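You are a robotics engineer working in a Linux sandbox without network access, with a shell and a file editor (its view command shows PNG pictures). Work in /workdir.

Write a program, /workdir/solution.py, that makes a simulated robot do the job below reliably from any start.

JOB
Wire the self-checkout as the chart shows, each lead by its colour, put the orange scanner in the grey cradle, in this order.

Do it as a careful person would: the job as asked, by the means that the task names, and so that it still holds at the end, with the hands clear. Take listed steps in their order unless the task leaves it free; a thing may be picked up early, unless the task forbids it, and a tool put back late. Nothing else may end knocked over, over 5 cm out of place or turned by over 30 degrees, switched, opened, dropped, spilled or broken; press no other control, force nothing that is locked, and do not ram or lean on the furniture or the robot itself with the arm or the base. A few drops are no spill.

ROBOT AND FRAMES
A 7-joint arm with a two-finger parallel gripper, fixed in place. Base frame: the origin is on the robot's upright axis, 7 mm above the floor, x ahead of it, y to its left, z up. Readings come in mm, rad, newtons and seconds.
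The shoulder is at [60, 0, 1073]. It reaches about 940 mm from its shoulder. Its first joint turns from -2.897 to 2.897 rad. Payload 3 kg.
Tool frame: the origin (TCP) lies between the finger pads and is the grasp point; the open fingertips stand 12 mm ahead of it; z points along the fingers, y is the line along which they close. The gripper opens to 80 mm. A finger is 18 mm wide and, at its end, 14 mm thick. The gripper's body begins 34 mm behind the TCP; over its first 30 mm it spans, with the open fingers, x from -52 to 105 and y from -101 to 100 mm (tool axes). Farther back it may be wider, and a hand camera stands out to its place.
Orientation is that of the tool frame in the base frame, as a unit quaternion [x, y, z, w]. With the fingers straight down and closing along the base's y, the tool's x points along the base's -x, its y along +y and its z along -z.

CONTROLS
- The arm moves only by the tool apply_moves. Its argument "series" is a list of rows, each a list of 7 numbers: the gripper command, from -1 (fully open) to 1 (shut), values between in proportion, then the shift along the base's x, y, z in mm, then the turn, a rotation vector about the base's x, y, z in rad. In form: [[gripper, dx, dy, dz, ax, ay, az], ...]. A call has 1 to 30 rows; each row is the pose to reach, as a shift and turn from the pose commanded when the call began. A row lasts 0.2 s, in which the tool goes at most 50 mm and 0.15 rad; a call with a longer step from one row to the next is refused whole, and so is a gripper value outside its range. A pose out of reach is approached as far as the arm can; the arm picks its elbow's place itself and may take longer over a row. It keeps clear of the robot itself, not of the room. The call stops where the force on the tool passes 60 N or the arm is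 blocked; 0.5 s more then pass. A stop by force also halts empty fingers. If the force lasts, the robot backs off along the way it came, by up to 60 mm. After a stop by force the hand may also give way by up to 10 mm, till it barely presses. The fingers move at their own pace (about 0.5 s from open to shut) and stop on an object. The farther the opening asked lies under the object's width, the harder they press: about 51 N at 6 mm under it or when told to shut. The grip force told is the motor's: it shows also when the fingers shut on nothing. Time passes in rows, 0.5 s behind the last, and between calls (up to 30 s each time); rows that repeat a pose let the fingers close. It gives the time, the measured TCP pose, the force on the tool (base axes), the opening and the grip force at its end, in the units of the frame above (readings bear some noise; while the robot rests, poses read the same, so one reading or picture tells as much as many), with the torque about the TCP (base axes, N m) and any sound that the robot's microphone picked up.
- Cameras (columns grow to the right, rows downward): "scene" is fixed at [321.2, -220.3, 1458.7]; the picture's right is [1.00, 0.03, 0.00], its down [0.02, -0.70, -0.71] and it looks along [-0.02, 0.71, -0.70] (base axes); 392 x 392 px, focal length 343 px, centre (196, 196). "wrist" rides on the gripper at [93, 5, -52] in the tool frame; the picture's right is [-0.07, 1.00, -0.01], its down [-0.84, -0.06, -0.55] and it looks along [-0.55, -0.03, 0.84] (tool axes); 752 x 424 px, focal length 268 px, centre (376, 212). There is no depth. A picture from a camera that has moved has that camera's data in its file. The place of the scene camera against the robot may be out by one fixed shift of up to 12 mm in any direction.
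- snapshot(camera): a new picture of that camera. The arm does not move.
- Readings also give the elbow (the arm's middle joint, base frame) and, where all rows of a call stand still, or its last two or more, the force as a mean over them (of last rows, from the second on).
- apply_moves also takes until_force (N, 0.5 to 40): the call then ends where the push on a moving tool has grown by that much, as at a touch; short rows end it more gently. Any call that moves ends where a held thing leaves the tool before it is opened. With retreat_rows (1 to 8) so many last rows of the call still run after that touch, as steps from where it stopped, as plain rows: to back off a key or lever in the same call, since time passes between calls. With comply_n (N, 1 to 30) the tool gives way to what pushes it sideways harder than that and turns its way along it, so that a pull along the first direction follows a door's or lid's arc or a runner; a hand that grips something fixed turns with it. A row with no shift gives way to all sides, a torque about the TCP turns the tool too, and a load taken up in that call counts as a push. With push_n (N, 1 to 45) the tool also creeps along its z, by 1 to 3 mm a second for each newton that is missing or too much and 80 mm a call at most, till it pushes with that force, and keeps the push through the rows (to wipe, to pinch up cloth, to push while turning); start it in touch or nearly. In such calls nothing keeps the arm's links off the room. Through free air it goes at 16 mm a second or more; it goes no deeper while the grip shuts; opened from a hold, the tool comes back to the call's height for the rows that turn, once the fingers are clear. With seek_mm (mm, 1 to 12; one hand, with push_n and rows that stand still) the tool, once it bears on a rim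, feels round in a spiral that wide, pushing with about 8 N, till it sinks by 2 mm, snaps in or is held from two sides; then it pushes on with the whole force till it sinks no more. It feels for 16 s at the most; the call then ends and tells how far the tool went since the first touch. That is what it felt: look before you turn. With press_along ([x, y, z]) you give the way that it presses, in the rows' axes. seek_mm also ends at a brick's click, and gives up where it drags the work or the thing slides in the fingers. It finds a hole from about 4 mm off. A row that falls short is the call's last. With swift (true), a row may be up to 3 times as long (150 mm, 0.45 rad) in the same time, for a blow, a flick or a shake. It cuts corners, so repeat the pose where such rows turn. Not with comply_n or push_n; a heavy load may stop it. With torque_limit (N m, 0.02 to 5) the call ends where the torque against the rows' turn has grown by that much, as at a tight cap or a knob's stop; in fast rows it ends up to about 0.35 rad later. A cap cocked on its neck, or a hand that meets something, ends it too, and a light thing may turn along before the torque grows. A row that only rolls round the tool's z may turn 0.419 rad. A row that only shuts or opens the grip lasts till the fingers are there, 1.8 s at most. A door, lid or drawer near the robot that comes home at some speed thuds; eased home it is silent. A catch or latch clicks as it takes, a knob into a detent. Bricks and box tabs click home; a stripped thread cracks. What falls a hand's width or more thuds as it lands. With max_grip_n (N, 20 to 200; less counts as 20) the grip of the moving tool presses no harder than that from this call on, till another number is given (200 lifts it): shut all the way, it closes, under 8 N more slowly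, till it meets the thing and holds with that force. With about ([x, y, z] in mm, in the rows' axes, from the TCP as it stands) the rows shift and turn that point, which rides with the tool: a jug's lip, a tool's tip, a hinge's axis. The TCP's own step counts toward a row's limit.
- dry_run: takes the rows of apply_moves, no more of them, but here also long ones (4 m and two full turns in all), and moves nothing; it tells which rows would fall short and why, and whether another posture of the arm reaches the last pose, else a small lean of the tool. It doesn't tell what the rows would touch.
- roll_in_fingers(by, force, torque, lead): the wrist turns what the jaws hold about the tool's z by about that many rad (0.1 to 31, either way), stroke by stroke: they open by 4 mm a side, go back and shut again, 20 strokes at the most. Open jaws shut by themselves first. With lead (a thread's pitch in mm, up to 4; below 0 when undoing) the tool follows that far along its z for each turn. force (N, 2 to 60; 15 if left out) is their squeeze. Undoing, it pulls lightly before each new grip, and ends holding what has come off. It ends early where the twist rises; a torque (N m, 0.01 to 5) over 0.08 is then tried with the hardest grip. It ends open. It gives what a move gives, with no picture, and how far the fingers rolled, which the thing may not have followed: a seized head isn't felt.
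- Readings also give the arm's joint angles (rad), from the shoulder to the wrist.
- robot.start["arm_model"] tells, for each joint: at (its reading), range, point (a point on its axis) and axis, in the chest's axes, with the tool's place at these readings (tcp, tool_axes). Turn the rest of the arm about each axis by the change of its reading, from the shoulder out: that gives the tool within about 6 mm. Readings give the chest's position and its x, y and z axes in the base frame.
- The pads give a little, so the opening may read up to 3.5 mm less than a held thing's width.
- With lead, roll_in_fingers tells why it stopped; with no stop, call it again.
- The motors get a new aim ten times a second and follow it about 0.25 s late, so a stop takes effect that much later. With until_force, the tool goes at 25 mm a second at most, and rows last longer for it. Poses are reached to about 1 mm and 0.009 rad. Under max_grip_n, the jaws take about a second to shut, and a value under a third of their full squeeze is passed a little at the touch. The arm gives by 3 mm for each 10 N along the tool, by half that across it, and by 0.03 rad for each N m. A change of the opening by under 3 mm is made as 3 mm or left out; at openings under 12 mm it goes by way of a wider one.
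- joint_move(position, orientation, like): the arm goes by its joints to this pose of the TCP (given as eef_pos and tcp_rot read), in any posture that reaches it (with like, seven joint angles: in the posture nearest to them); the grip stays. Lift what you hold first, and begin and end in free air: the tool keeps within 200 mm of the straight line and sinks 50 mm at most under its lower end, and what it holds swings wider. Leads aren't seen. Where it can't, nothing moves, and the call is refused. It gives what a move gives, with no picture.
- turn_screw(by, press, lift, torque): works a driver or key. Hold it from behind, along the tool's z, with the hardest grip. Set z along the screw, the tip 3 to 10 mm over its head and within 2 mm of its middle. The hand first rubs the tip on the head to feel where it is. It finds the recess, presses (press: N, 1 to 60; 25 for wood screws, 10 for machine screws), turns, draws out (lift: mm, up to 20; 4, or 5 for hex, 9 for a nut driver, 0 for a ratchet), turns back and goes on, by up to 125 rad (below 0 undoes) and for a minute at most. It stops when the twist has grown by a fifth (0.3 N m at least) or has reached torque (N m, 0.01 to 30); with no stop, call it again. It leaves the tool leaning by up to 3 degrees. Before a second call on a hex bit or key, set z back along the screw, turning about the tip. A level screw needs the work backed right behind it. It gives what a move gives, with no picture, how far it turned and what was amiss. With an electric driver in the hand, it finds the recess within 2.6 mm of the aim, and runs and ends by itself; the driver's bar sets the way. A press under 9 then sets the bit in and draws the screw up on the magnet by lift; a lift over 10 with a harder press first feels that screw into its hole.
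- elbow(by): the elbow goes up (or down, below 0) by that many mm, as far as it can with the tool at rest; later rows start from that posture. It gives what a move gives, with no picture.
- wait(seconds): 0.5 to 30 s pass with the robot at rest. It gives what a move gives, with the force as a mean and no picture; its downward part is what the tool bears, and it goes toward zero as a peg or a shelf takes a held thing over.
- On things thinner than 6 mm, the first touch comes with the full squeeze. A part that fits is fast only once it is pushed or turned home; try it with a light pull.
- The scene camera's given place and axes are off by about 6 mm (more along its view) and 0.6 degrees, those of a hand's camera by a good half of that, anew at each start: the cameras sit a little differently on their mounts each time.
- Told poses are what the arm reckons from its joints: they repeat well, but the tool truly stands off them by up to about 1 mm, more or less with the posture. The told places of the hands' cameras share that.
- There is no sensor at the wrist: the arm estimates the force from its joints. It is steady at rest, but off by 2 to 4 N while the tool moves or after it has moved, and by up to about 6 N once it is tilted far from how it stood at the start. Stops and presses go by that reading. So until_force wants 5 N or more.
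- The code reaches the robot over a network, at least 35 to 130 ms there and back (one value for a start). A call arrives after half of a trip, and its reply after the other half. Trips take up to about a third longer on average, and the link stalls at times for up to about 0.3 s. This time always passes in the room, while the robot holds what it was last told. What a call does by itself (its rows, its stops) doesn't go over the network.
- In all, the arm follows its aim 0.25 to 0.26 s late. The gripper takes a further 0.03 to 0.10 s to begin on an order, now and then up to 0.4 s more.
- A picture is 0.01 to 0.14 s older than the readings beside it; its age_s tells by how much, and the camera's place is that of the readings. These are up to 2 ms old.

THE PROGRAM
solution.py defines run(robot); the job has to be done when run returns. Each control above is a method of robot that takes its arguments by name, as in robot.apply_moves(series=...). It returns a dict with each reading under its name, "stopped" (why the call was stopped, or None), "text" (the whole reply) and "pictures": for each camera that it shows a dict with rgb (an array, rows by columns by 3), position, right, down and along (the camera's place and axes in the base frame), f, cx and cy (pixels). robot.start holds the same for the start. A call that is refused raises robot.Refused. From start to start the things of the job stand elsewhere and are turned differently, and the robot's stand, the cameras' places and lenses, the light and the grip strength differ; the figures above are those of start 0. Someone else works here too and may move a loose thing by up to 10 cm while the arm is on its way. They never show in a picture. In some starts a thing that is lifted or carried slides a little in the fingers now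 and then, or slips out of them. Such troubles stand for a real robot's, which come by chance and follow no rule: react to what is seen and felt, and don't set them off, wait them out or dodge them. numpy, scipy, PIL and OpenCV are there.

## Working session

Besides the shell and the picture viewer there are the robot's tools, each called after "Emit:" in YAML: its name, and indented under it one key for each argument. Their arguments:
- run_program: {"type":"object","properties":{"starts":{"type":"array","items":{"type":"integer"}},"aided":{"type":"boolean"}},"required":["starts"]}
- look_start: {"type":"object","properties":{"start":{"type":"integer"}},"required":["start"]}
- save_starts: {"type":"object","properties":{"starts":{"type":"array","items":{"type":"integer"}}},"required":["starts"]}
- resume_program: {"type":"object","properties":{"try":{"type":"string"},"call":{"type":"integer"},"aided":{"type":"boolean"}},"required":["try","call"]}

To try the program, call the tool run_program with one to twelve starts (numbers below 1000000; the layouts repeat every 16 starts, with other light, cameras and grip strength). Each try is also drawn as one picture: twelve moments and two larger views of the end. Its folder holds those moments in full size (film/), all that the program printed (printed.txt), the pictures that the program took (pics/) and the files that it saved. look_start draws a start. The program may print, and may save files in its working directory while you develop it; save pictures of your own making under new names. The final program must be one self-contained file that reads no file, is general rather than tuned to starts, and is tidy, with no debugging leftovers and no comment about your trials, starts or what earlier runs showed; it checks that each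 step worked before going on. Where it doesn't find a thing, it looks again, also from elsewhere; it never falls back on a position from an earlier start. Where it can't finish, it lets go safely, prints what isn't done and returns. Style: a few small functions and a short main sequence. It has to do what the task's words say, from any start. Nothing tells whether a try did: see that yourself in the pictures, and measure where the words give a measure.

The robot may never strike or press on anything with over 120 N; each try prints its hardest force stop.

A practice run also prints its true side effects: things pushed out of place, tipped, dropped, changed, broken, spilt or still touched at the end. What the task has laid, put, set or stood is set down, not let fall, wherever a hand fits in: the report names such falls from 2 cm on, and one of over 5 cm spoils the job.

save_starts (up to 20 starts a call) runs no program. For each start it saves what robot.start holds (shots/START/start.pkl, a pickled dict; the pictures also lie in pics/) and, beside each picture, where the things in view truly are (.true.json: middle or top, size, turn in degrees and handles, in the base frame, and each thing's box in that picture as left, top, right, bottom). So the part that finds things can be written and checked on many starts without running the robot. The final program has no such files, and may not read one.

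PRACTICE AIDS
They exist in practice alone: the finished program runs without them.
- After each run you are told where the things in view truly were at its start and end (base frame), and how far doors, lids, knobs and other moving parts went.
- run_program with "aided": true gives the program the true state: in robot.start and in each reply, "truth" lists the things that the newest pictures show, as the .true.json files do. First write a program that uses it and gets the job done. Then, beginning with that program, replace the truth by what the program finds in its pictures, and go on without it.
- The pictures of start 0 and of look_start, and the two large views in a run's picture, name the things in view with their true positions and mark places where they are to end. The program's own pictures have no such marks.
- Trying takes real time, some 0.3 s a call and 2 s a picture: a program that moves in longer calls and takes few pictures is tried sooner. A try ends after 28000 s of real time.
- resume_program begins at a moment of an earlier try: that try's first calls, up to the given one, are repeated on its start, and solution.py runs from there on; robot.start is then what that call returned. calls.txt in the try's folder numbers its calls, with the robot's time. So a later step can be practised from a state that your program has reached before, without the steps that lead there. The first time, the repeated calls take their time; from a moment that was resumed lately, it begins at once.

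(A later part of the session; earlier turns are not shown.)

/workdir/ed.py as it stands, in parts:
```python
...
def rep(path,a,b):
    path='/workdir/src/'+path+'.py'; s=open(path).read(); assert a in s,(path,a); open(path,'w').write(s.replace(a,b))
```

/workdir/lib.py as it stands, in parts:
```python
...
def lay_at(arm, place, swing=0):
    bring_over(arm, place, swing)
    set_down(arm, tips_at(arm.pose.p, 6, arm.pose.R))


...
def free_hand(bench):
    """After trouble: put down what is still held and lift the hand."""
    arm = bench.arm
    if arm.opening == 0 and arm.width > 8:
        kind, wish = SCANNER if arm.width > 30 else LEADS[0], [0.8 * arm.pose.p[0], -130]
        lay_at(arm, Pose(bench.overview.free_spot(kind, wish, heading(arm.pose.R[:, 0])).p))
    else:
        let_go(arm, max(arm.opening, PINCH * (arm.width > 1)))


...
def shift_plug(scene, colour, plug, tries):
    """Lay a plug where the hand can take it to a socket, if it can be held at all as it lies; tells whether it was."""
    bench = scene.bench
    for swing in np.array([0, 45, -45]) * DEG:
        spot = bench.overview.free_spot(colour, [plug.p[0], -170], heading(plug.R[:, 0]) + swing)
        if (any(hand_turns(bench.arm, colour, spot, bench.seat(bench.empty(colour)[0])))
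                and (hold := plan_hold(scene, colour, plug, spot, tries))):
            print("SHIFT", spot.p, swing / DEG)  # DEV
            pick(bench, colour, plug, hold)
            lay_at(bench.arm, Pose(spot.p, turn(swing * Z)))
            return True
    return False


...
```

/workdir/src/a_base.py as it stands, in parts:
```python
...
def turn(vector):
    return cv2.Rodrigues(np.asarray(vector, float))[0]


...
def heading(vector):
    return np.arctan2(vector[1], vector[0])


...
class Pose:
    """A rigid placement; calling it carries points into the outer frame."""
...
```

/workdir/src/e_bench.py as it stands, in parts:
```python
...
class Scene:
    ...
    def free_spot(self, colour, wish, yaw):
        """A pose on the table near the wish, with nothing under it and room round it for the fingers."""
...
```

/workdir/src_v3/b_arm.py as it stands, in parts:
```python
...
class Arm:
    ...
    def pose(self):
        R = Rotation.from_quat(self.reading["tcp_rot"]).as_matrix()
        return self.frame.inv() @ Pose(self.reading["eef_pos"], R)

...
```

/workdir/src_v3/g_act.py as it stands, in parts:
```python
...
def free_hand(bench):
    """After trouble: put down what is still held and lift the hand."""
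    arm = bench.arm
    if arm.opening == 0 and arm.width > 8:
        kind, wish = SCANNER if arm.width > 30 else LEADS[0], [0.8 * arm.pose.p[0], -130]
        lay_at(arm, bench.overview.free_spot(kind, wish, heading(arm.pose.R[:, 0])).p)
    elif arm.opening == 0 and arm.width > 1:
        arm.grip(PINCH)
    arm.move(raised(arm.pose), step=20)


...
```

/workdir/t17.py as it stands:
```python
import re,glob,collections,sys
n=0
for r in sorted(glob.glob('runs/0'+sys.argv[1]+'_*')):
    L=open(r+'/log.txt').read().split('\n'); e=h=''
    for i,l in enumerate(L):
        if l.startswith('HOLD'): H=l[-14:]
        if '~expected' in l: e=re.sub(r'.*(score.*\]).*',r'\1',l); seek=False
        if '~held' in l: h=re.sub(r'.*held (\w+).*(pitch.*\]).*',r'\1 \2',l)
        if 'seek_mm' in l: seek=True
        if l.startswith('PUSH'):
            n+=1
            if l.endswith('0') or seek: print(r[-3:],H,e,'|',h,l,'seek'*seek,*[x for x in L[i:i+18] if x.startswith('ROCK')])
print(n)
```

```bash
cd /workdir && python3 - <<'E'
from ed import *
rep('g_act','lay_at(arm, Pose(bench.overview.free_spot(kind, wish, heading(arm.pose.R[:, 0])).p))','lay_at(arm, bench.overview.free_spot(kind, wish, heading(arm.pose.R[:, 0])).p)')
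rep('g_act','lay_at(bench.arm, Pose(spot.p, turn(swing * Z)))','lay_at(bench.arm, spot.p, swing)')
E
./mk; cat src/a_base.py src/b_arm.py src/e_bench.py src/f_plan.py
```

```text
"""Wire the self-checkout as its chart shows, then put the scanner in its cradle.

Lengths are in mm, angles in rad. The "bench" frame has its origin on the table
under the computer's middle socket, x along the row of devices to the right,
y into the sockets and z up.
"""
from collections import Counter, namedtuple
from contextlib import suppress
from functools import cache
from itertools import combinations, groupby, pairwise, product

import cv2
import numpy as np
from scipy import ndimage
from scipy.optimize import least_squares
from scipy.spatial.transform import Rotation

X, Y, Z = np.eye(3)
DEG = np.pi / 180


class Trouble(Exception):
    """A step did not work."""


# ---------------------------------------------------------------- poses

def turn(vector):
    return cv2.Rodrigues(np.asarray(vector, float))[0]


def rotvec(matrix):
    return Rotation.from_matrix(matrix).as_rotvec()


def norm(vector):
    return np.linalg.norm(vector, axis=-1)


def heading(vector):
    return np.arctan2(vector[1], vector[0])


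def wrap(angle):
    return (angle + np.pi) % (2 * np.pi) - np.pi


class Pose:
    """A rigid placement; calling it carries points into the outer frame."""

    def __init__(self, p=(0, 0, 0), R=np.eye(3)):
        self.p, self.R = np.array(p, float), np.array(R, float)

    def __call__(self, points):
        return np.asarray(points) @ self.R.T + self.p

    def __matmul__(self, other):
        return Pose(self(other.p), self.R @ other.R)

    def inv(self):
        return Pose(-self.p @ self.R, self.R.T)

    def shifted(self, by):
        return Pose(self.p + by, self.R)


def hand(yaw, tilt=0.0, lean=0.0):
    """Tool axes, fingers down: the camera's side faces yaw and the fingers tilt that way."""
    return turn(yaw * Z) @ turn(lean * X) @ turn(-tilt * Y) @ np.diag([1, -1, -1])


# ---------------------------------------------------------------- the arm

class Picture:
    """A picture of the hand camera with the camera's pose."""

    def __init__(self, data, pose):
        self.rgb, self.f, self.pose = data["rgb"], data["f"], pose
        self.centre = np.array([data["cx"], data["cy"]]) - 0.5

    def pixels(self, points, pose=None):
        seen = (pose or self.pose).inv()(points)
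        return seen[..., :2] / np.maximum(seen[..., 2:], 1) * self.f + self.centre

    def on_level(self, pixels, z):
        """Where the pixels' rays meet the level plane at height z."""
        flat = (np.asarray(pixels) - self.centre) / self.f
        rays = np.concatenate([flat, np.ones_like(flat[..., :1])], -1) @ self.pose.R.T
        return self.pose.p + rays * (z - self.pose.p[2]) / rays[..., 2:]

    def sample(self, image, grid, outside=0):
        """The image's values at a 2-D grid of points in space."""
        at = self.pixels(grid).astype(np.float32)
        return cv2.remap(image, at[..., 0], at[..., 1], cv2.INTER_LINEAR, borderValue=outside)


class Arm:
    """The robot, moved and read in a frame of choice (at first its base frame)."""

    def __init__(self, robot):
        self.robot, self.reading = robot, robot.start
        self.model = {key: np.array(value) for key, value in robot.start["arm_model"].items()}
        self.chest = Pose(robot.start["chest position"], np.transpose(robot.start["chest axes"]))
        self.frame, self.camera_fix, self.opening, self.heard = Pose(), Pose(), 80, Counter()
        self.aim = self.pose
        self.mount = self.pose.inv() @ self.told_camera(robot.start["pictures"]["wrist"])

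    @property
    def pose(self):
        R = Rotation.from_quat(self.reading["tcp_rot"]).as_matrix()
        return self.frame.inv() @ Pose(self.reading["eef_pos"], R)

    @property
    def commanded(self):
        return self.frame.inv() @ self.aim

    @property
    def force(self):
        return self.reading["force"] @ self.frame.R

    @property
    def width(self):
        return self.reading["grip_width"]

    @property
    def shoulder(self):
        return self.frame.inv()(self.chest(self.model["point"][0]))

    def told_camera(self, data):
        axes = np.column_stack([data["right"], data["down"], data["along"]])
        return self.frame.inv() @ Pose(data["position"], turn(rotvec(axes)))

    def look(self):
        data = self.robot.snapshot(camera="wrist")["pictures"]["wrist"]
        return Picture(data, self.told_camera(data) @ self.camera_fix)

    def aimed(self, target, R, distance):
        """The tool pose with axes R whose camera looks at the target from that far."""
        return Pose(target - R @ self.mount(distance * Z), R)

    def kinematics(self, joints):
        """The tool's pose in the chest's frame, and its Jacobian."""
        link, points, axes = Pose(), [], []
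        for angle, point, axis in zip(joints - self.model["at"], self.model["point"], self.model["axis"]):
            points.append(link(point))
            axes.append(link.R @ axis)
            R = turn(angle * axis)
            link = link @ Pose(point - R @ point, R)
        tool = link @ Pose(self.model["tcp"], self.model["tool_axes"].T)
        return tool, np.vstack([np.cross(axes, tool.p - points).T, np.transpose(axes)])

    def bearing_and_roll(self, pose):
        """About how far the first joint, and the last from the middle of its range, turn for the pose."""
        goal = self.chest.inv() @ self.frame @ pose
        bearing = heading(goal.p - self.model["point"][0])
        return bearing, wrap(bearing - heading(-goal.R[:, 0]) - self.model["range"][6].mean())

    def swing(self, start, goal):
        """The turn about the vertical between two poses, the way round that the wrist can go."""
        bearing, roll = np.subtract(self.bearing_and_roll(goal), self.bearing_and_roll(start))
        return bearing - roll

    def posture(self, pose, margin=0.12):
        """Joint angles for the pose, elbow up and clear of the joints' ends, or None."""
        goal = self.chest.inv() @ self.frame @ pose
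        low, high = (self.model["range"] + [margin, -margin]).T
        low[3] = 0.6
        bearing, roll = self.bearing_and_roll(pose)
        liked = np.clip([bearing, 0.6, 0, 2.1, 0, 0.4, roll + (low[6] + high[6]) / 2], low + 0.2, high - 0.2)
        weight, ease = np.repeat([1, 200], 3), np.array([0.3, 0.1, 1, 0.1, 0.5, 0.1, 0.3])

        def misfit(joints):
            tool = self.kinematics(joints)[0]
            return weight * np.r_[tool.p - goal.p, rotvec(tool.R @ goal.R.T)]

        fit = least_squares(
            lambda q: np.r_[misfit(q), ease * (q - liked)], liked,
            lambda q: np.vstack([weight[:, None] * self.kinematics(q)[1], np.diag(ease)]),
            bounds=(low, high), max_nfev=60, ftol=1e-3)
        return fit.x if norm(misfit(fit.x)) < 0.5 else None

    def reaches(self, *poses):
        return all(self.posture(pose) is not None for pose in poses)

    def call(self, control, path, **arguments):
        """Run a control along the path and note the pose it leaves commanded; tells whether it got to the end."""
        try:
            self.reading = control(**arguments)
        except self.robot.Refused as refusal:
            raise Trouble(f"a move was refused ({refusal})")
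        text = self.reading["text"]
        self.heard.update(text.partition("heard:")[2].partition("\n")[0].replace(",", " ").split())
        arrived = not self.reading["stopped"] and "out of reach" not in text
        self.aim = path[-1] if arrived else self.frame @ self.pose
        if "on the row's line" in text:
            line = [Pose(p, last.R) for first, last in pairwise(path) for p in np.linspace(first.p, last.p, 20)]
            self.aim = min(line, key=lambda pose: norm(pose.p - self.aim.p))
        return arrived

    def travel(self, pose):
        """Go through free air by the joints, into an easy posture; where they find no way, go straight."""
        joints, goal, start = self.posture(pose), self.frame @ pose, self.pose
        if joints is None:
            raise Trouble("a pose is out of reach")
        try:
            arrived = self.call(self.robot.joint_move, [goal], position=goal.p.tolist(), like=joints.tolist(),
                                orientation=Rotation.from_matrix(goal.R).as_quat().tolist())
        except Trouble:
            arrived = self.move(Pose((start.p + pose.p) / 2, turn(self.swing(start, pose) / 2 * Z) @ start.R), pose)
        if not arrived:
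            raise Trouble("the arm was stopped on its way")
        if norm(self.pose.p - pose.p) > 1.5:
            print("   OFF", self.pose.p - pose.p, rotvec(self.pose.R @ pose.R.T) / DEG)  # DEV
            self.move(pose)

    def move(self, *poses, step=40, rest=0, **options):
        """Go straight from pose to pose, by at most step a row; tells whether it ran to the end."""
        path = [self.aim]
        for pose in poses:
            last, goal = path[-1], self.frame @ pose
            shift, swing = goal.p - last.p, rotvec(goal.R @ last.R.T)
            count = int(max(norm(shift) / step, norm(swing) / 0.13)) + 1
            path += [Pose(last.p + part * shift, turn(part * swing) @ last.R) for part in np.arange(1, count + 1) / count]
        path += path[-1:] * rest
        for first in range(0, len(path) - 1, 30):
            start, *stretch = path[first:first + 31]
            rows = [[1 - self.opening / 40, *(pose.p - start.p), *rotvec(pose.R @ start.R.T)] for pose in stretch]
            if not self.call(self.robot.apply_moves, [start, *stretch], series=np.array(rows).tolist(), **options):
                return False
        return True

    def go(self, *poses, **options):
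        """A move that has to run to its end."""
        if not self.move(*poses, **options):
            raise Trouble(f"a move ended early ({self.reading['stopped']})")

    def grip(self, opening, **options):
        self.opening = opening
        return self.move(self.commanded, **options)


# ---------------------------------------------------------------- the bench

# Room to keep out of, by the socket it is measured from: half width, front, back, height.
HOUSINGS = (("printer", 49, 0, 130, 84), ("printer", 45, 30, 125, 106), ("reader", 34, 0, 130, 56),
            ("port 3", 103, 0, 130, 64), ("port 3", 95, 8, 122, 68), ("port 3", 300, 160, 300, 280),
            ("card terminal", 34, 0, 115, 52), ("router", 55, 0, 85, 46), ("router", 43, 66, 80, 150))
CRADLE_FROM_READER = np.array([0, 65.5, 16])
HOVER = 100
CABLE_LENGTH, CABLE_STEP = 530, 8


class Bench:
    """What has been measured of the work place, and which sockets are filled."""

    def __init__(self, arm):
        find_bench(arm)
        self.arm, self.sockets = arm, dict(zip(SOCKETS, survey(arm)))
        self.wiring, self.plugged, self.scanner_in, self.touched = {}, {}, False, []
        self.housings = [(Pose([self.sockets[name][0], (front + back) / 2, 0]), np.array([half, (back - front) / 2, top]))
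                         for name, half, front, back, top in HOUSINGS]
        self.look_down(0, -270, 330)
        picture, ys = arm.look(), np.arange(-30, -420, -2.0)
        top = picture.sample(picture.rgb, plane_grid(0, X, Y, np.arange(-320, 320, 2.0), ys))
        self.palette = Palette(top[ys > -270])
        beyond = (abs(self.palette.tints(top)) > 0.2) | ~top.any(2)
        self.edge = ys[np.argmax((beyond.mean(1) > 0.6) | (ys == ys[-1]))]
        self.scene = self.overview = Scene(self)
        self.feel_table()

    def feel_table(self):
        """Put the frame's origin at the height where the fingertips meet the table."""
        arm, spot = self.arm, self.scene.free_spot(LEADS[0], [0, -150], -90 * DEG)
        touch = Pose([*spot.p[:2], FINGERTIP], hand(-90 * DEG))
        arm.grip(0)
        arm.travel(touch.shifted(HOVER * Z))
        arm.go(touch.shifted(28 * Z))
        if arm.move(touch.shifted(6 * Z), step=5, until_force=7):
            arm.move(touch.shifted(-7 * Z), step=1, until_force=6)
        error = arm.pose.p[2] - FINGERTIP
        print("TABLE", error, "edge", self.edge, "hues", self.palette.hues / DEG % 360)  # DEV
        if abs(error) < 3:
            arm.frame = arm.frame.shifted(error * Z)
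            arm.camera_fix = arm.camera_fix.shifted(-error * arm.mount.R[2])
        arm.go(touch.shifted(HOVER * Z))

    def look_down(self, x, y, height):
        """Bring the camera over that point, or as near as it gets, on the robot's side of the hand."""
        for part, tilt in product((1, 0.8, 0.6), (15, 22, 8, 0)):
            pose = self.arm.aimed(np.array([part * x, min(y, -120), height]), hand(-90 * DEG, tilt * DEG), 0)
            if self.arm.reaches(pose):
                break
        self.arm.travel(pose)

    def view(self):
        return View(self.arm.look(), self.palette)

    def search(self, colour, count=1):
        """Look over the table, from one place after another, till so many loose things of a colour show."""
        scenes = []
        for x, y in ((0, -220), (-250, -220), (250, -220)):
            self.look_down(x, y, 330)
            scenes.append(Scene(self))
            if len(scenes[-1].things[colour]) >= count:
                break
        self.scene = self.overview = max(scenes, key=lambda scene: len(scene.things[colour]))
        return self.scene

    def look_closer(self, colour, thing):
        """Look anew from just above a thing; gives its pose if it is still there."""
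        self.look_down(thing.p[0], thing.p[1] - 25, 210)
        self.scene = Scene(self)
        near = [other for other in self.scene.things[colour] if norm(other.p - thing.p) < 25]
        return min(near, key=lambda other: norm(other.p - thing.p), default=None)

    def filled(self, colour):
        return [socket for socket, lead in self.plugged.items() if lead == colour]

    def empty(self, colour):
        return [socket for socket, lead in self.wiring.items() if lead == colour and socket not in self.plugged]

    def tries_at(self, place):
        """How often the fingers have gone down about there to tow or push something."""
        return sum(norm((place - earlier)[:2]) < 20 for earlier in self.touched)

    def seat(self, socket):
        """The pose of a plug that is home."""
        return Pose(self.sockets[socket] - HALF["red"][0] * Y, turn(90 * DEG * Z))

    def cradled(self):
        """The pose of the scanner in its cradle."""
        return Pose(self.sockets["reader"] + CRADLE_FROM_READER + HALF[SCANNER][2] * Z, turn(90 * DEG * Z))


class Scene:
    """The loose things and the cables in a new picture."""

    def __init__(self, bench):
        self.bench, self.view = bench, bench.view()
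        self.picture, masks = self.view.picture, self.view.masks
        for socket, colour in bench.plugged.items():
            masks[colour] = self.without(masks[colour], colour, bench.seat(socket))
        self.things = {colour: self.view.find(colour, bench.edge)[:1 if colour == SCANNER else 2] for colour in HUES}
        ys = self.picture.on_level(np.dstack(np.indices(masks[SCANNER].shape)[::-1]), 0)[..., 1]
< truncated lines 345-369 >
...rray(points, ndmin=3), unseen).mean(1).squeeze()

    def awkwardness(self, places):
        """How far these places lie outside the part of the table where the hand has room all round."""
        x, y = places[..., 0], places[..., 1]
        return np.maximum(np.maximum(y + 120, self.bench.edge + 70 - y), 0) + np.maximum(abs(x) - 340, 0)

    def free_spot(self, colour, wish, yaw):
        """A pose on the table near the wish, with nothing under it and room round it for the fingers."""
        places = lattice(np.arange(-420, 541, 15), np.arange(self.bench.edge + 60, -110, 15), [0])
        cost = norm(places[:, :2] - wish)
        for room, weight in ((5, 8000), (30, 2500)):
            patch = lattice(*np.outer(HALF[colour][:2] + room, np.linspace(-1, 1, 21)), [6]) @ turn(yaw * Z).T
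            cost += weight * self.cover(self.clutter(), places[:, None] + patch)
        return lying(colour, places[cost.argmin()], yaw)

    def trace(self, colour, plug):
        """Points along the cable from a plug's back, as far as it shows on the table."""
        mask = cv2.GaussianBlur(np.maximum(self.masks[colour], 0.3 * self.clutter(colour)), (0, 0), 1.5)
        kinks, curves, _ = lattice(np.linspace(-0.6, 0.6, 13), np.linspace(-0.24, 0.24, 13), [0]).T
        points, way = [self.picture.on_level(self.picture.pixels(plug(-20 * X)), 3)], heading(-plug.R[:, 0])
        while len(points) * CABLE_STEP < CABLE_LENGTH:
            ways = way + kinks[:, None] + curves[:, None] * np.arange(9)
            ahead = points[-1] + np.cumsum(np.dstack([np.cos(ways), np.sin(ways), 0 * ways]), 1) * CABLE_STEP / 2
            scores = self.cover(mask, ahead, 0) - 0.1 * abs(kinks) - 0.3 * abs(curves)
            if scores.max() < 0.2:
                break
            points.append(ahead[scores.argmax(), 1])
            way = ways[scores.argmax(), 2]
        return np.array(points)


def wiring_on_line(colours):
    """The wiring, if a line of colour names crosses each of the chart's wires at both its ends; else None."""
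    runs = [(colour, np.mean([at for at, _ in run])) for colour, run in groupby(enumerate(colours), lambda item: item[1])
            if colour]
    names, at = [colour for colour, _ in runs], np.array([at for _, at in runs])
    if len(runs) != 8 or not set(names[2:6]) == set(names[:2] + names[6:]) == set(LEADS):
        return None
    places = np.interp(at, at[[0, 1, 6, 7]], SOCKET_SPACING[[0, 1, 7, 8]])
    off = abs(places[:, None] - SOCKET_SPACING)
    return tuple(zip(np.take(SOCKETS, off.argmin(1)).tolist(), names)) if off.min(1).max() < 14 else None


def read_chart(bench):
    """The colour of the lead for each socket, as most lines across the chart tell it."""
    bench.arm.grip(80)
    for x, tilt in ((0, 30), (60, 38), (-60, 38), (0, 45)):
        pose = bench.arm.aimed(np.array([x, 150, 110]), hand(-90 * DEG, -tilt * DEG), 330)
        if not bench.arm.reaches(pose):
            continue
        bench.arm.travel(pose)
        view, votes = bench.view(), Counter()
        for yaw in np.arange(-16, 17, 4) * DEG:
            lines = plane_grid(200 * Y, turn(yaw * Z) @ X, Z, np.arange(-260.0, 260), np.arange(40, 200, 2.0))
            shown = np.array([cv2.blur(view.shows(colour, lines), (3, 1)) for colour in LEADS])
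            votes.update(map(wiring_on_line, np.where(shown.max(0) > 0.8, np.take(LEADS, shown.argmax(0)), "").tolist()))
        del votes[None]
        print("CHART", votes.most_common(2))  # DEV
        if votes.total() >= 3:
            return dict(votes.most_common(1)[0][0])
    raise Trouble("the chart could not be read")


# ---------------------------------------------------------------- where the hand fits

FINGERTIP = 12
FINGER = np.vstack([lattice((-9, 0, 9), np.linspace(inner, outer, 3), [z]) for z, inner, outer in
                    ((12, 0, 14), (7, 0, 14), (2, 0, 15), (-4, 0, 16), (-10, 0, 17), (-22, 10, 27), (-34, 20, 36))])
PALM = np.vstack([lattice(np.linspace(-31, 31, 9), np.linspace(-102, 102, 18), (-34, -50)),
                  lattice((-31, 31), np.linspace(-102, 102, 12), (-70, -95)),
                  lattice((-52, -42), (-30, 0, 30), (-40, -60, -90)),
                  lattice((50, 70, 90, 106), (-32, -10, 10, 32), (-42, -70))])

PINCH = 20  # the opening round a cable

# The tool's pose on a thing. The fingers go down by entry farther along it, comb other cables
# aside, shut, and draw it along its length by each of draws, out from under those cables.
Hold = namedtuple("Hold", "tool opening entry draws")


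def fingers(opening):
    right = FINGER + opening / 2 * Y
    return np.vstack([right, right * [1, -1, 1]])


def tips_at(place, height, R):
    """The tool's pose over the place, with the fingers' lowest point at that height."""
    return Pose([place[0], place[1], height - (FINGER @ R.T)[:, 2].min()], R)


def fits(poses, opening, boxes, margin=2):
    """Whether the hand keeps clear of the boxes in all these poses."""
    points = np.vstack([pose(np.vstack([fingers(opening), PALM])) for pose in poses])
    return all((abs(pose.inv()(points)) - half).max(1).min() > margin for pose, half in boxes)


def way_down(pose):
    return [pose.shifted(up * Z) for up in (0, 10, 20, 45, 80)]


def workable(arm, *poses):
    """Whether the arm can go down to each pose, and from one to the other without unwinding its wrist."""
    return (all(abs(arm.bearing_and_roll(pose)[1]) < 158 * DEG for pose in poses)
            and abs(arm.swing(poses[0], poses[-1])) < 215 * DEG
            and arm.reaches(*(pose.shifted(up * Z) for pose in poses for up in (0, 85))))


def finger_places(scene, colour, thing):
    """Yields cost, place along the thing, the tips' height and the rest of a hold, by the cables that lie there."""
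    length, width, _ = HALF[colour]
    clutter, others, nose = scene.clutter(colour, thing), scene.clutter(colour), length + TIP[colour] + 4

    @cache
    def beside(along, opening):
        ys = np.linspace(width + 2, opening / 2 + 15, 9)
        return scene.cover(clutter, thing(lattice(along + np.linspace(-11, 11, 12), np.r_[ys, -ys], [0])))

    @cache
    def across(rear, front):
        top = lattice(np.linspace(rear, front, 30), np.linspace(3 - width, width - 3, 7), [HALF[colour][2]])
        return scene.cover(others, thing(top), 0)

    if colour == SCANNER:
        alongs, heights, slacks, entries = (-10, 0, -22), (12.5,), (8, 4), (0, -15, 15, -30, 30, -45, 45, -60, 70)
    else:
        alongs, heights, slacks, entries = (-3, -8, 1), (1.2, 4.7), (6, 3), (0, -12, 12, -24, 24)
    for along, height, slack, entry in product(alongs, heights, slacks, entries):
        opening, down = 2 * (width + slack), along + entry
        cost = (beside(down, opening) + 0.3 * beside(along, opening)) * (400 if height < 4 else 70)
        cost += 400 * across(down - 11, down + 11) + 7 * abs(entry) / length
        cost += 3 * alongs.index(along) + 12 * heights.index(height) + 4 * slacks.index(slack)
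        draws = [along - nose] * bool(down < nose and across(down, nose))
        draws += [along + length] * bool(colour == SCANNER and down > -length and across(-length, down))
        yield cost + 10 * len(draws), along, height, (opening, entry, draws)


def hand_turns(arm, colour, thing, goal):
    """Yields cost and the tool's axes on the thing, where the arm reaches it here and at the goal."""
    for side, tilt in product([0] if colour == SCANNER else [0, 180], (0, 10, 18, 28, -20)):
        tool = Pose(10 * Z - 4 * X, turn(-tilt * DEG * Y) @ hand(side * DEG))
        if workable(arm, thing @ tool, goal @ tool):
            yield 0.4 * abs(tilt - 10) + abs(arm.swing(thing @ tool, goal @ tool)) / (8 * DEG), tool.R


def plan_hold(scene, colour, thing, goal, tries):
    """The best way to hold the thing and bring it to the goal, or None; after many tries a poorer way will do."""
    boxes, (_, width, half_height) = scene.obstacles(thing), HALF[colour]
    limit = 35 + 6 * tries - 30 * scene.bench.tries_at(thing.p)
    places = [place for place in finger_places(scene, colour, thing) if place[0] < limit]
    options = product(hand_turns(scene.bench.arm, colour, thing, goal), places)
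    for (_, R), (cost, along, height, rest) in sorted(options, key=lambda pair: pair[0][0] + pair[1][0]):
        hold = Hold(tips_at([along, 0], height - half_height, R), *rest)
        here = way_down(thing @ hold.tool.shifted(hold.entry * X))
        here += [pose for draw in [0, *hold.draws] for pose in way_down(thing @ hold.tool.shifted(draw * X))]
        if fits(here, hold.opening, boxes, 3) and fits([goal @ hold.tool], 2 * width + 5, boxes, 1):
            print("HOLD", colour, round(cost), along, height, *rest, "side", round(R[0, 0]), "tilt", round(np.arccos(-R[2, 2]) / DEG))  # DEV
            return hold
    return None


def pinches(scene, colour, ends, behind):
    """Yields cost and pose for taking a cable about so far behind a plug, that plug and the length left over."""
    clutter, others, ys = scene.clutter(), scene.clutter(colour), np.linspace(9, PINCH / 2 + 15, 7)
    for cable, plug in ends:
        for at, skew in product(range(2, len(cable) - 2), (0, -25, 25)):
            spot = Pose(cable[at], turn((heading(cable[at - 2] - cable[at + 2]) + skew * DEG) * Z))
            crowd = (scene.cover(clutter, spot(lattice(np.linspace(-11, 11, 8), np.r_[ys, -ys], [0])))
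                     + scene.cover(others, spot(lattice(np.linspace(-20, 20, 16), (-6, 0, 6), [0]))))
            strands = sum(norm(strand[:25] - spot.p).min() < 12 for strand, _ in ends if strand is not cable)
            cost = 500 * crowd + 40 * strands + 0.15 * abs(at * CABLE_STEP - behind) + 0.2 * abs(skew)
            cost += 30 * scene.bench.tries_at(spot.p)
            yield cost, spot, plug, CABLE_LENGTH - at * CABLE_STEP - norm(plug - cable[0]) - 20


def pulls(scene, colour, plug, pinched):
    """Shifts of a pinched place on the cable, those first that bring the plug best into the open."""
    shifts = np.array([turn(way * DEG * Z) @ X * far for way in range(0, 360, 15) for far in (50, 80, 120, 170, 230, 300)])
    ends = pinched + shifts
    towed = ends + (plug - ends) * np.minimum(norm(plug - pinched) / norm(plug - ends), 1)[:, None]
    room, clutter = lattice(*[np.linspace(-40, 40, 21)] * 2, [0]), scene.clutter(colour) + 0.3 * scene.clutter()
    cost = sum(scene.awkwardness(places) + 200 * scene.cover(clutter, places[:, None] + room)
               + np.maximum(40 - norm(places - plug), 0) for places in (towed, (towed + plug + shifts) / 2))
    for twin in scene.things[colour]:
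        if 10 < norm(twin.p - plug) < 60:  # it follows a pull along the lead, but not one across it
            cost += np.maximum(110 - abs(twin.inv()(plug + shifts)[:, 1]), 0)
    order = np.argsort(cost + 0.25 * norm(shifts) + 0.4 * scene.awkwardness(ends))
    return shifts[order][ends[order, 1] > scene.bench.edge + 30]


def pulls_aside(scene, colour, plug, pinched):
    """Shifts of a pinched place on the cable toward the table's left end, the longest first."""
    farthest = -350 - norm(plug - pinched)
    return lattice(np.arange(farthest, min(farthest + 120, pinched[0] - 40), 20), [scene.bench.edge + 100], pinched[2:]) - pinched


def plan_drag(scene, colour, ends, shifts=pulls, behind=0):
    """Where the fingers take a lead and where they leave it, to tow one of its ends."""
    bench, boxes = scene.bench, scene.obstacles()
    anchors = [bench.seat(socket)(-25 * X) for socket in bench.filled(colour)]
    for cost, spot, plug, slack in sorted(pinches(scene, colour, ends, behind), key=lambda way: way[0]):
        turns = [hand(heading(spot.R[:, 0]) + side, tilt * DEG) for tilt, side in product((0, 15, -15, 28), (0, np.pi))]
        starts = [tips_at(spot.p - 9 * R[:, 2], 0.5, R) for R in turns]
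        starts = [start for start in starts if fits(way_down(start), PINCH, boxes, 3) and workable(bench.arm, start)]
        for shift, start in product(starts and shifts(scene, colour, plug, spot.p), starts):
            end = start.shifted(shift)
            if (all(norm(end.p - anchor) < slack for anchor in anchors) and fits(way_down(end), PINCH, boxes)
                    and fits([start.shifted(shift / 2)], 5, bench.housings) and workable(bench.arm, start, end)):
                print("DRAG", colour, round(cost), "slack", round(slack), spot.p[:2].round(), shift[:2].round(), "tilt", round(np.arccos(-start.R[2, 2]) / DEG))  # DEV
                return start, end
    raise Trouble(f"there is no room for the hand at the {colour} lead")


def shoves(scene, scanner):
    """Yields cost, point of contact, outward normal there and the shift, for ways to push the scanner into the open."""
    length, width, _ = HALF[SCANNER]
    contacts = [(15 * abs(part), [part * length, side * width, 0], side * Y) for side in (-1, 1) for part in (0, -0.9, 0.9)]
    contacts += [(10, [end * length, 0, 0], end * X) for end in (-1, 1)]
    body = scanner(lattice(np.linspace(-length, length, 7), (3 - width, 0, width - 3), [0]))
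    room = scanner(lattice(np.linspace(-length, length, 20), np.linspace(-width - 25, width + 25, 20), [0]))
    clutter, boxes = scene.clutter(SCANNER), scene.obstacles(scanner)
    for (cost, contact, normal), veer, far in product(contacts, (0, -18, 18, -35, 35), (45, 70, 100)):
        shift = turn(veer * DEG * Z) @ scanner.R @ -normal * far
        swept = np.vstack([body + part * shift for part in (0.25, 0.5, 0.75, 1, 1.25)])
        cost += scene.awkwardness(scanner(contact) + shift) + 200 * (swept[:, 1].min() < scene.bench.edge)
        cost += 0.1 * far + 0.2 * abs(veer) + 150 * scene.cover(clutter, room + shift) + 30 * scene.bench.tries_at(scanner(contact))
        cost += 15 * sum((abs(pose.inv()(swept)) < half).all(1).any() for pose, half in boxes + scene.bench.housings)
        yield cost, scanner(contact), scanner.R @ normal, shift


def plan_shove(scene, scanner):
    """Where the shut fingers begin and end a push that frees the scanner."""
    bench, boxes = scene.bench, scene.obstacles(scanner)
    yaws = [heading(scanner.R[:, 0]) + quarter * 90 * DEG for quarter in (1, 3, 0, 2)] + [90 * DEG, -90 * DEG]
    for cost, contact, normal, shift in sorted(shoves(scene, scanner), key=lambda way: way[0]):
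        for tilt, yaw in product((0, 15, 25, 35), yaws):
            start = tips_at(contact, 8, hand(yaw, tilt * DEG))
            tips = start(fingers(0))
            start = start.shifted((2.5 - ((tips[tips[:, 2] < 2 * HALF[SCANNER][2]] - contact) @ normal).min()) * normal)
            path = [start.shifted(part * shift) for part in (0, 0.3, 0.6, 1)]
            if fits(way_down(start), 0, boxes) and fits(path, 0, bench.housings) and workable(bench.arm, start, path[-1]):
                print("SHOVE", round(cost), scanner.inv()(contact), shift, "yaw", round(yaw / DEG), "tilt", tilt)  # DEV
                return start, path[-1]
    raise Trouble("there is no room for the hand at the scanner")
```

```bash
cd /workdir && ./st runs/036*; ./sm runs/036_start92 | tail -40; python3 t17.py 36
```

```text
100: oDg Dy y+ y+ r+ r+ b+ b+ g+ g+ o=8 True
103: S oDg y+ y+ r+ r+ Db b+ b+ g+ g+ o!(was seen) !(not found) !(not found) o=8 True
118: S S oDg !(green lead) Dg !(on something) Dy Dy !(on something) Dy !(on something) y+ Dy y+ Dr r+ Dr Dr !(cable alone) Dr !(cable alone) Dr !(cable alone) Dr !(on something) Dr Dr Dr Dr Dr Db !(not found) !(not found) Db !(on something) Db !(cable alone) Db !(cable alone) Db Db !(not found) Db gW12 !(green thing) gW12 !(green thing) gW19 !(green thing) g+ g+ r+ Db b+ b+ o=8 True
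127: S S S S S S oDg y+ y+ r+ r+ Db bW14 !(blue thing) b+ b+ g+ g+ o=8 True
92: oDg Dy y- R- - R- !(the reader) 
93: oDg Dy y+ y+ r+ r+ b+ bW18 !(blue thing) Db b+ g+ g+ o=8 True
98: oDg Dy y- R+ y+ r+ r+ b- R+ Db b- R- + Dg g+ F Dg H H H H g- R- !(the fingers) Dg g+ o=8 True
99: oDg y+ Dy y+ r+ Dr r+ b+ bW19 !(blue thing) Db b- R+ g+ g+ o=8 True
036_start92 H 0 -10 12 60 0 A10 | SETDOWN [0 0 1] | DRAG green 0 slack 227 [-388 -284] [-233 78] tilt 28 | #79 yellow [-102 -45] -37 reader | DRAG yellow 42 slack 208 [-367 -49] [-60 -222] tilt 15 | #95 yellow [-201 -98] 28 reader | H 3 -8 1 30 0 A18 | PUSH [0 -3 1] 0 | ROCK [-1 -19 -5] 0 | SLID [0 0 0] -3 | PUSH [0 -2 2] 0 | ROCK [-1 -18 -9] 0 | !#162 yellow plug did not snap into reader
t92 side 1 tilt 18 score 0.69 true-off [-0.3, -0.1, -0.3] | yellow pitch 2.7 score 0.70 true-off [-0.2, 0.2, 0.2] PUSH [-0.25 -3.37  1.41] 0  ROCK [ -1.25 -18.92  -5.23] 0
t92 side 1 tilt 18 score 0.62 true-off [0.3, 0.2, -1.1] | yellow pitch 6.8 score 0.71 true-off [-0.5, -0.2, -0.5] PUSH [-0.01 -2.47  1.91] 0  ROCK [ -1.   -17.73  -8.81] 0
t98 side 1 tilt 18 score 0.87 true-off [-1.1, -0.1, 0.4] | yellow pitch 1.5 score 0.87 true-off [-0.1, -0.3, 0.4] PUSH [-0.05 -1.88  0.61] 0  ROCK [  0.47 -24.83  -0.09] 1
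t98 ide -1 tilt 18 score 0.98 true-off [0.2, -0.7, -0.4] | blue pitch -0.2 score 0.98 true-off [-1.1, -0.5, -0.8] PUSH [ 0.47 -2.7  -0.2 ] 0  ROCK [  0.73 -12.    -0.5 ] 1
t98 ide -1 tilt 10 score 1.04 true-off [-0.9, -0.2, -0.0] | blue pitch -0.1 score 1.04 true-off [0.1, 0.3, -1.3] PUSH [ 0.25 -2.58  0.62] 0  ROCK [  0.22 -22.96  -1.83] 0
t98 ide -1 tilt 10 score 0.73 true-off [-0.2, -0.8, 2.4] | green pitch -7.9 score 0.87 true-off [0.1, -0.5, -0.4] PUSH [-1.5  -5.5   1.59] 0 seek ROCK [-0.18 -4.95  1.35] 0
t99 ide -1 tilt 10 score 0.77 true-off [-0.8, -0.6, 3.5] | blue pitch 2.9 score 0.96 true-off [-0.3, -0.6, 0.4] PUSH [ 0.69 -8.92  0.77] 0  ROCK [ -0.48 -14.07   0.5 ] 1
60
```

```bash
cd /workdir && ./seg 36_92 106 163 200
```

```text
~expected yellow at [-199.9 -56.0 59.8] pitch 0.0 score 0.69 true-off [-0.3 -0.1 -0.3] dyaw 0 tilt 90 h 12
~held yellow at [-199.6 -56.0 59.3] pitch 2.7 score 0.70 true-off [-0.2 0.2 0.2] dyaw -0 tilt 90 h 12
#107 p=[-199.7 -41.0 52.7] F=[0.3 0.3 1.0] w=16.8/61.8 2
#108 p=[-199.8 -36.5 39.0] F=[-0.3 -0.4 0.6] w=16.8/62.1 {uf8} 4
#109 p=[-200.2 -30.0 39.4] F=[0.4 -1.4 -0.1] w=16.8/62.0 {uf9} 9 stopped in row 8:  
#110 p=[-200.3 -29.9 39.6] F=[2.4 -13.7 1.4] w=16.8/61.6 3
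#111 p=[-200.2 -27.8 39.4] F=[2.1 -15.5 0.3] w=16.8/62.1 2
#112 p=[-200.1 -27.6 39.4] F=[3.0 -19.6 1.4] w=16.8/62.9 2
#113 p=[-200.2 -27.5 39.6] F=[3.7 -25.6 1.6] w=16.8/62.2 2
#114 p=[-200.2 -27.5 39.5] F=[-0.0 -1.4 -0.5] w=16.8/62.1 1
#115 p=[-200.2 -27.4 39.9] F=[2.3 -20.1 1.8] w=16.8/61.9 4
#116 p=[-200.1 -27.1 40.3] F=[5.0 -29.9 4.2] w=16.8/62.0 2
#117 p=[-200.1 -26.9 40.4] F=[6.2 -36.0 4.2] w=16.8/61.9 2
#118 p=[-200.1 -26.9 40.4] F=[-0.0 -2.8 0.6] w=16.8/61.9 1
PUSH [-0.25 -3.37  1.41] 0
#119 p=[-200.1 -26.9 40.4] F=[0.2 -1.6 -0.3] w=22.8/0.1 1
#120 p=[-200.1 -68.3 34.5] F=[-0.2 -0.6 0.5] w=22.8/0.2 6
#121 p=[-200.4 -68.4 33.8] F=[-0.4 -0.9 0.7] w=9.6/0.2 1
#122 p=[-199.9 -47.5 32.8] F=[0.0 -3.7 1.0] w=9.6/0.0 {uf12} 10 stopped in row 10:  
#123 p=[-200.7 -46.8 32.7] F=[1.5 -18.2 -2.1] w=9.6/0.1 4
#124 p=[-200.9 -46.1 30.9] F=[4.8 -34.8 -4.4] w=9.6/0.0 4
#125 p=[-200.8 -45.6 30.1] F=[5.1 -42.7 -4.3] w=9.6/0.1 3
#126 p=[-200.9 -45.4 29.6] F=[6.8 -47.1 -4.6] w=9.6/0.0 2
#127 p=[-201.0 -45.2 29.0] F=[7.7 -53.6 -4.4] w=9.6/0.0 2
#128 p=[-201.3 -45.8 28.8] F=[1.1 -5.2 2.2] w=9.9/1.3 1
ROCK [ -1.25 -18.92  -5.23] 0
#129 p=[-201.5 -48.2 29.1] F=[-0.1 -0.4 0.7] w=9.6/0.0 1
#130 p=[-201.5 -48.2 29.1] F=[-0.1 -0.4 0.6] w=22.4/0.0 1
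#131 p=[-200.2 -27.0 39.0] F=[0.6 0.8 -0.2] w=22.4/0.1 {uf10} 5
#132 p=[-199.7 -27.0 38.8] F=[2.1 -0.1 -0.1] w=16.8/62.5 1
#133 p=[-200.0 -62.7 68.7] F=[-0.9 0.7 0.6] w=16.8/62.2 {uf40} 11
#134 joint p=[-199.6 -63.2 69.0] F=[0.4 -0.2 -0.1] w=16.8/61.9 0
~expected yellow at [-199.6 -55.2 59.6] pitch 0.0 score 0.62 true-off [0.3 0.2 -1.1] dyaw 1 tilt 94 h 16
~held yellow at [-200.0 -54.4 59.0] pitch 6.8 score 0.71 true-off [-0.5 -0.2 -0.5] dyaw 1 tilt 94 h 16
SLID [ 0.38  0.18 -0.26] -3.070361040320419
#136 p=[-200.0 -40.1 54.1] F=[1.3 0.1 -0.5] w=16.8/61.7 2
#137 p=[-200.2 -36.7 39.7] F=[0.9 0.6 0.1] w=16.8/62.5 {uf8} 4
#138 p=[-200.3 -30.7 40.4] F=[-0.2 -0.2 0.7] w=16.8/61.9 {uf9} 9 stopped in row 8:  
#139 p=[-199.6 -28.9 40.6] F=[1.1 -11.6 1.5] w=16.8/61.7 3
#140 p=[-199.6 -28.8 40.7] F=[2.5 -19.9 3.6] w=16.8/62.3 2
#141 p=[-199.7 -27.3 41.0] F=[3.7 -20.1 2.0] w=16.8/61.9 2
#142 p=[-199.8 -26.1 40.7] F=[-2.3 2.5 0.0] w=16.8/62.0 1
#143 p=[-199.9 -25.9 41.0] F=[1.2 -17.9 2.3] w=16.8/62.1 4
#144 p=[-200.0 -25.9 41.2] F=[3.5 -27.6 3.5] w=16.8/61.8 2
#145 p=[-199.8 -26.0 41.5] F=[3.4 -30.8 4.1] w=16.8/62.1 2
#146 p=[-199.8 -25.9 41.6] F=[-0.7 -0.7 0.5] w=16.8/62.1 1
PUSH [-0.01 -2.47  1.91] 0
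#147 p=[-199.9 -25.9 41.6] F=[-1.0 0.7 1.0] w=22.8/0.2 1
#148 p=[-199.8 -67.5 33.9] F=[0.7 -0.2 -0.3] w=22.8/0.0 5
#149 p=[-200.0 -67.5 34.0] F=[0.6 -0.2 -0.3] w=9.6/0.1 1
#150 p=[-200.6 -45.7 30.3] F=[-0.7 -1.3 0.7] w=9.6/0.1 {uf12} 10 stopped in row 10:  
#151 p=[-200.7 -45.1 29.4] F=[1.0 -15.7 -1.1] w=9.6/0.3 4
#152 p=[-200.7 -44.1 28.6] F=[3.5 -33.7 -1.6] w=9.6/0.0 4
#153 p=[-200.8 -43.7 27.7] F=[5.1 -46.1 -1.6] w=9.6/0.2 3
#154 p=[-200.9 -43.6 27.6] F=[6.4 -48.9 -1.6] w=9.6/0.0 2
#155 p=[-200.9 -43.5 27.7] F=[6.5 -53.7 -1.0] w=9.6/0.4 2
#156 p=[-200.9 -43.7 24.9] F=[-0.8 -2.7 1.1] w=9.6/0.0 1
ROCK [ -1.   -17.73  -8.81] 0
#157 p=[-201.4 -46.2 22.1] F=[0.0 0.4 1.1] w=9.6/0.0 1
#158 p=[-201.5 -46.3 22.1] F=[0.1 0.4 0.9] w=22.4/0.1 1
#159 p=[-200.6 -27.1 35.6] F=[0.2 0.3 0.2] w=22.4/0.0 {uf10} 5
#160 p=[-200.5 -27.0 35.6] F=[0.2 0.6 0.3] w=17.2/62.5 1
#161 p=[-200.4 -63.5 65.5] F=[0.9 -0.4 0.1] w=16.8/61.9 {uf40} 11
#162 joint p=[-199.2 -63.5 69.3] F=[0.7 -0.4 -0.9] w=16.8/62.1 0
Trying again: the yellow plug did not snap into the reader
```

```bash
cd /workdir && cat src/dev_log.py; cat t17.py; cat st; grep -n "^HALF\|^TIP\|^SOCKET\|^SURE\|^HUES" -A2 src/c_survey.py src/d_see.py
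```

```text
import time, pickle
np.set_printoptions(precision=2, suppress=True, linewidth=160)
import builtins
_log=open('log.txt','w',buffering=1)
def print(*a,**k): builtins.print(*a,file=_log,**k)
import os
RES=eval(open('/workdir/resume.txt').read()) if os.path.exists('/workdir/resume.txt') else None
if RES: RES['cal']=pickle.load(open('/workdir/runs/'+RES['run']+'/cal.pkl','rb'))
def dev_resume(arm):
    if not RES: return
    fp,fR,cp,cR,S,table,hues,edge=RES['cal'][:8]; st=RES['cal'][8]
    arm.mount=Pose(st['eef_pos'],Rotation.from_quat(st['tcp_rot']).as_matrix()).inv()@arm.told_camera(st['pictures']['wrist'])
    arm.frame=Pose(fp,fR); arm.camera_fix=Pose(cp,cR); arm.opening=0 if arm.reading['grip_force']>10 else arm.width
    b=Bench.__new__(Bench); b.arm=arm; b.sockets=S; b.edge=edge; b.touched=[]; b.scanner_in=False; b.lean=50*DEG
    b.wiring=dict(zip([s for s in SOCKETS if s!='port 3'],'red yellow red yellow green blue green blue'.split()))
    b.plugged={SOCKETS[int(k)]:b.wiring[SOCKETS[int(k)]] for k in RES['in']}
    b.housings=[(Pose([S[name][0],(front+back)/2,0]),np.array([half,(back-front)/2,top])) for name,half,front,back,top in HOUSINGS]
    b.palette=Palette.__new__(Palette); b.palette.table=table; b.palette.hues=hues
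    pickle.dump(RES['cal'],open('cal.pkl','wb'))
    for k,c in enumerate(RES.get('steps',[])):
        try: step(b,c,k) if c in undone(b) else 0
        except Trouble as t: print('Trying again:',t); free_hand(b)
    exec(RES.get('code',''),globals(),dict(b=b,arm=arm)); b.look_down(0,-220,330); dev_end(b,b.wiring,b.scanner_in)
    return True
class Logged:
    def __init__(s, robot):
        s.r=robot; s.start={**(RES['cal'][8] if RES else {}),**{k:v for k,v in robot.start.items() if not RES or k!='pictures'}}; s.Refused=robot.Refused; s.n=0; s.truth=robot.start.get('truth'); s.quiet=False
    def __getattr__(s, name):
        def call(**kw):
            t0=time.time()
            try: r=getattr(s.r,name)(**kw)
            except s.r.Refused as e:
                print('   REFUSED',name,e,kw if name!='apply_moves' else ''); raise
            s.n+=1
            if r.get('truth'): s.truth=r['truth']
            if name in('snapshot',): print(f'   #{s.n} snap {kw["camera"]} {r.get("taken")}')
            elif name=='dry_run': print(r['text'])
            else:
                known=('t:','eef_pos','tcp_rot','force:','ft_torque','grip_','joint','elbow','chest','mean force')
                extra=[l for l in r['text'].split('\n') if not l.startswith(known)]
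                print(f'   #{s.n} {name[:5]} t={r["t"]} ({time.time()-t0:.1f}) p={np.round(s.arm.frame.inv()(r["eef_pos"]),1).tolist()} F={np.round(r["force"]@s.arm.frame.R,1).tolist()} r={np.round(rotvec(s.arm.frame.R.T@Rotation.from_quat(r["tcp_rot"]).as_matrix()@s.arm.aim.R.T@s.arm.frame.R)/DEG,1).tolist() if RES else ""} w={r["grip_width"]}/{r["grip_force"]}',{k:v for k,v in kw.items() if k not in("series","position","orientation","like","press_along")},len(kw.get('series',[])),*extra)
            return r
        return call
def dev_true(arm,colour):
    out=[]
    for t in arm.robot.truth or []:
        if t['name'] in (colour+' plug',colour+' scanner'):
            y=(t['yaw']+90)*DEG-heading(arm.frame.R[:,0]); R=turn(y*Z)
            out.append((Pose(arm.frame.inv()(t['centre'])+{'blue':-1.5,'orange':0}.get(colour,.5)*R[:,0],R),t))
    return out
def dev_truth(arm,tag,colour,pose,score):
    T=dev_true(arm,colour); s=f'  ~{tag} {colour} at {pose.p.round(1).tolist()} pitch {np.arcsin(pose.R[2,0])/DEG:.1f} score {score:.2f}'
    if T:
        p,t=min(T,key=lambda a:norm(a[0].p-pose.p)); s+=f" true-off {pose.inv()(p.p).round(1).tolist()} dyaw {wrap(heading(p.R[:,0])-heading(pose.R[:,0]))/DEG:.0f} tilt {t['tilt']} h {t['foot_top_z'][1]-t['foot_top_z'][0]:.0f}"
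    print(s)
def dev_scene(scene):
    print('  scene',*[f"{c[0]}({t.p[0]:.0f},{t.p[1]:.0f},{heading(t.R[:,0])/DEG:.0f}/{t.score*100:.0f})" for c in HUES for t in scene.things[c]])
_kept=[]
def dev_keep(arm,view,tag,colour,expected):
    _kept.append((tag,arm.robot.n,colour,arm.pose.p,arm.pose.R,expected.p,expected.R,[(a.p,a.R,t) for a,t in dev_true(arm,colour)])); pickle.dump(_kept,open('kept.pkl','wb'))
def dev_cal(bench):
    arm=bench.arm; pickle.dump((arm.frame.p,arm.frame.R,arm.camera_fix.p,arm.camera_fix.R,bench.sockets,bench.palette.table,bench.palette.hues,bench.edge,dict(arm.robot.start)),open('cal.pkl','wb'))
def dev_end(bench,wiring,done):
    arm=bench.arm; Scene(bench)
    for k,c in wiring.items(): dev_truth(arm,'END '+k,c,bench.seat(k),0)
    dev_truth(arm,'END cradle',SCANNER,bench.cradled(),0)
    print('RESULT',len(bench.plugged),done,arm.reading['t']); builtins.print('RESULT',len(bench.plugged),done)
import re,glob,collections,sys
n=0
for r in sorted(glob.glob('runs/0'+sys.argv[1]+'_*')):
    L=open(r+'/log.txt').read().split('\n'); e=h=''
    for i,l in enumerate(L):
        if l.startswith('HOLD'): H=l[-14:]
        if '~expected' in l: e=re.sub(r'.*(score.*\]).*',r'\1',l); seek=False
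        if '~held' in l: h=re.sub(r'.*held (\w+).*(pitch.*\]).*',r'\1 \2',l)
        if 'seek_mm' in l: seek=True
        if l.startswith('PUSH'):
            n+=1
            if l.endswith('0') or seek: print(r[-3:],H,e,'|',h,l,'seek'*seek,*[x for x in L[i:i+18] if x.startswith('ROCK')])
print(n)
#!/bin/bash
for r in "$@"; do echo -n "${r#*start}: "; grep -E "^(WIDTH|SHIFT|DRAG|SHOVE|FETCH|PUSH|RESULT|HOLD|ROCK|HOOKED|CAUGHT|Trying)|thud|pop|passed its limit" $r/log.txt | awk '{ if($1=="WIDTH") printf "W%d ", $2/10+0.5; else if($1=="PUSH") printf "%s ", ($NF=="1"?"+":"-"); else if($1=="ROCK") printf "R%s ", ($NF=="1"?"+":"-"); else if($1=="RESULT") printf "=%s %s", $2,$3; else if($1=="HOLD") printf "%s", substr($2,1,1); else if($1=="DRAG") printf "D%s ", substr($2,1,1); else if($1=="SHIFT") printf "sh "; else if($1=="Trying") printf "!(%s %s) ", $(NF-1), $NF; else if($1 ~ /^#/) printf "<%s%s%s%s> ", $1, ($0~/thud/?" thud":""), ($0~/pop/?" pop":""), ($0~/passed/?" STOP":""); else printf "%s ", substr($1,1,1)}'; echo; done
src/c_survey.py:3:SOCKETS = ("printer", "reader", "port 1", "port 2", "port 3", "port 4", "port 5", "card terminal", "router")
src/c_survey.py:4:SOCKET_SPACING = np.array([-345, -200, -80, -40, 0, 40, 80, 200, 345])  # about where to search
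src/c_survey.py:5:SOCKET_HEIGHT, DIGIT_HEIGHT = 30, 50
src/c_survey.py-6-
src/c_survey.py-7-
--
src/d_see.py:6:HUES = {"blue": 110, "yellow": 293, "red": 350, "green": 232, "orange": 328}
src/d_see.py:7:HALF = dict(zip(HUES, np.array([(16, 8.5, 7), (16, 9, 6), (16, 9, 6), (16, 9, 6), (52, 22, 13)])))
src/d_see.py:8:TIP = {"blue": 13, "yellow": 9, "red": 9, "green": 9, "orange": 0}
src/d_see.py:9:TIP_TOP = {"blue": 4, "yellow": 3, "red": 3, "green": 3, "orange": 2}  # where the colour ends on the front
src/d_see.py:10:SURE = 0.45  # the least match of a thing that is there
src/d_see.py-11-
src/d_see.py-12-
```

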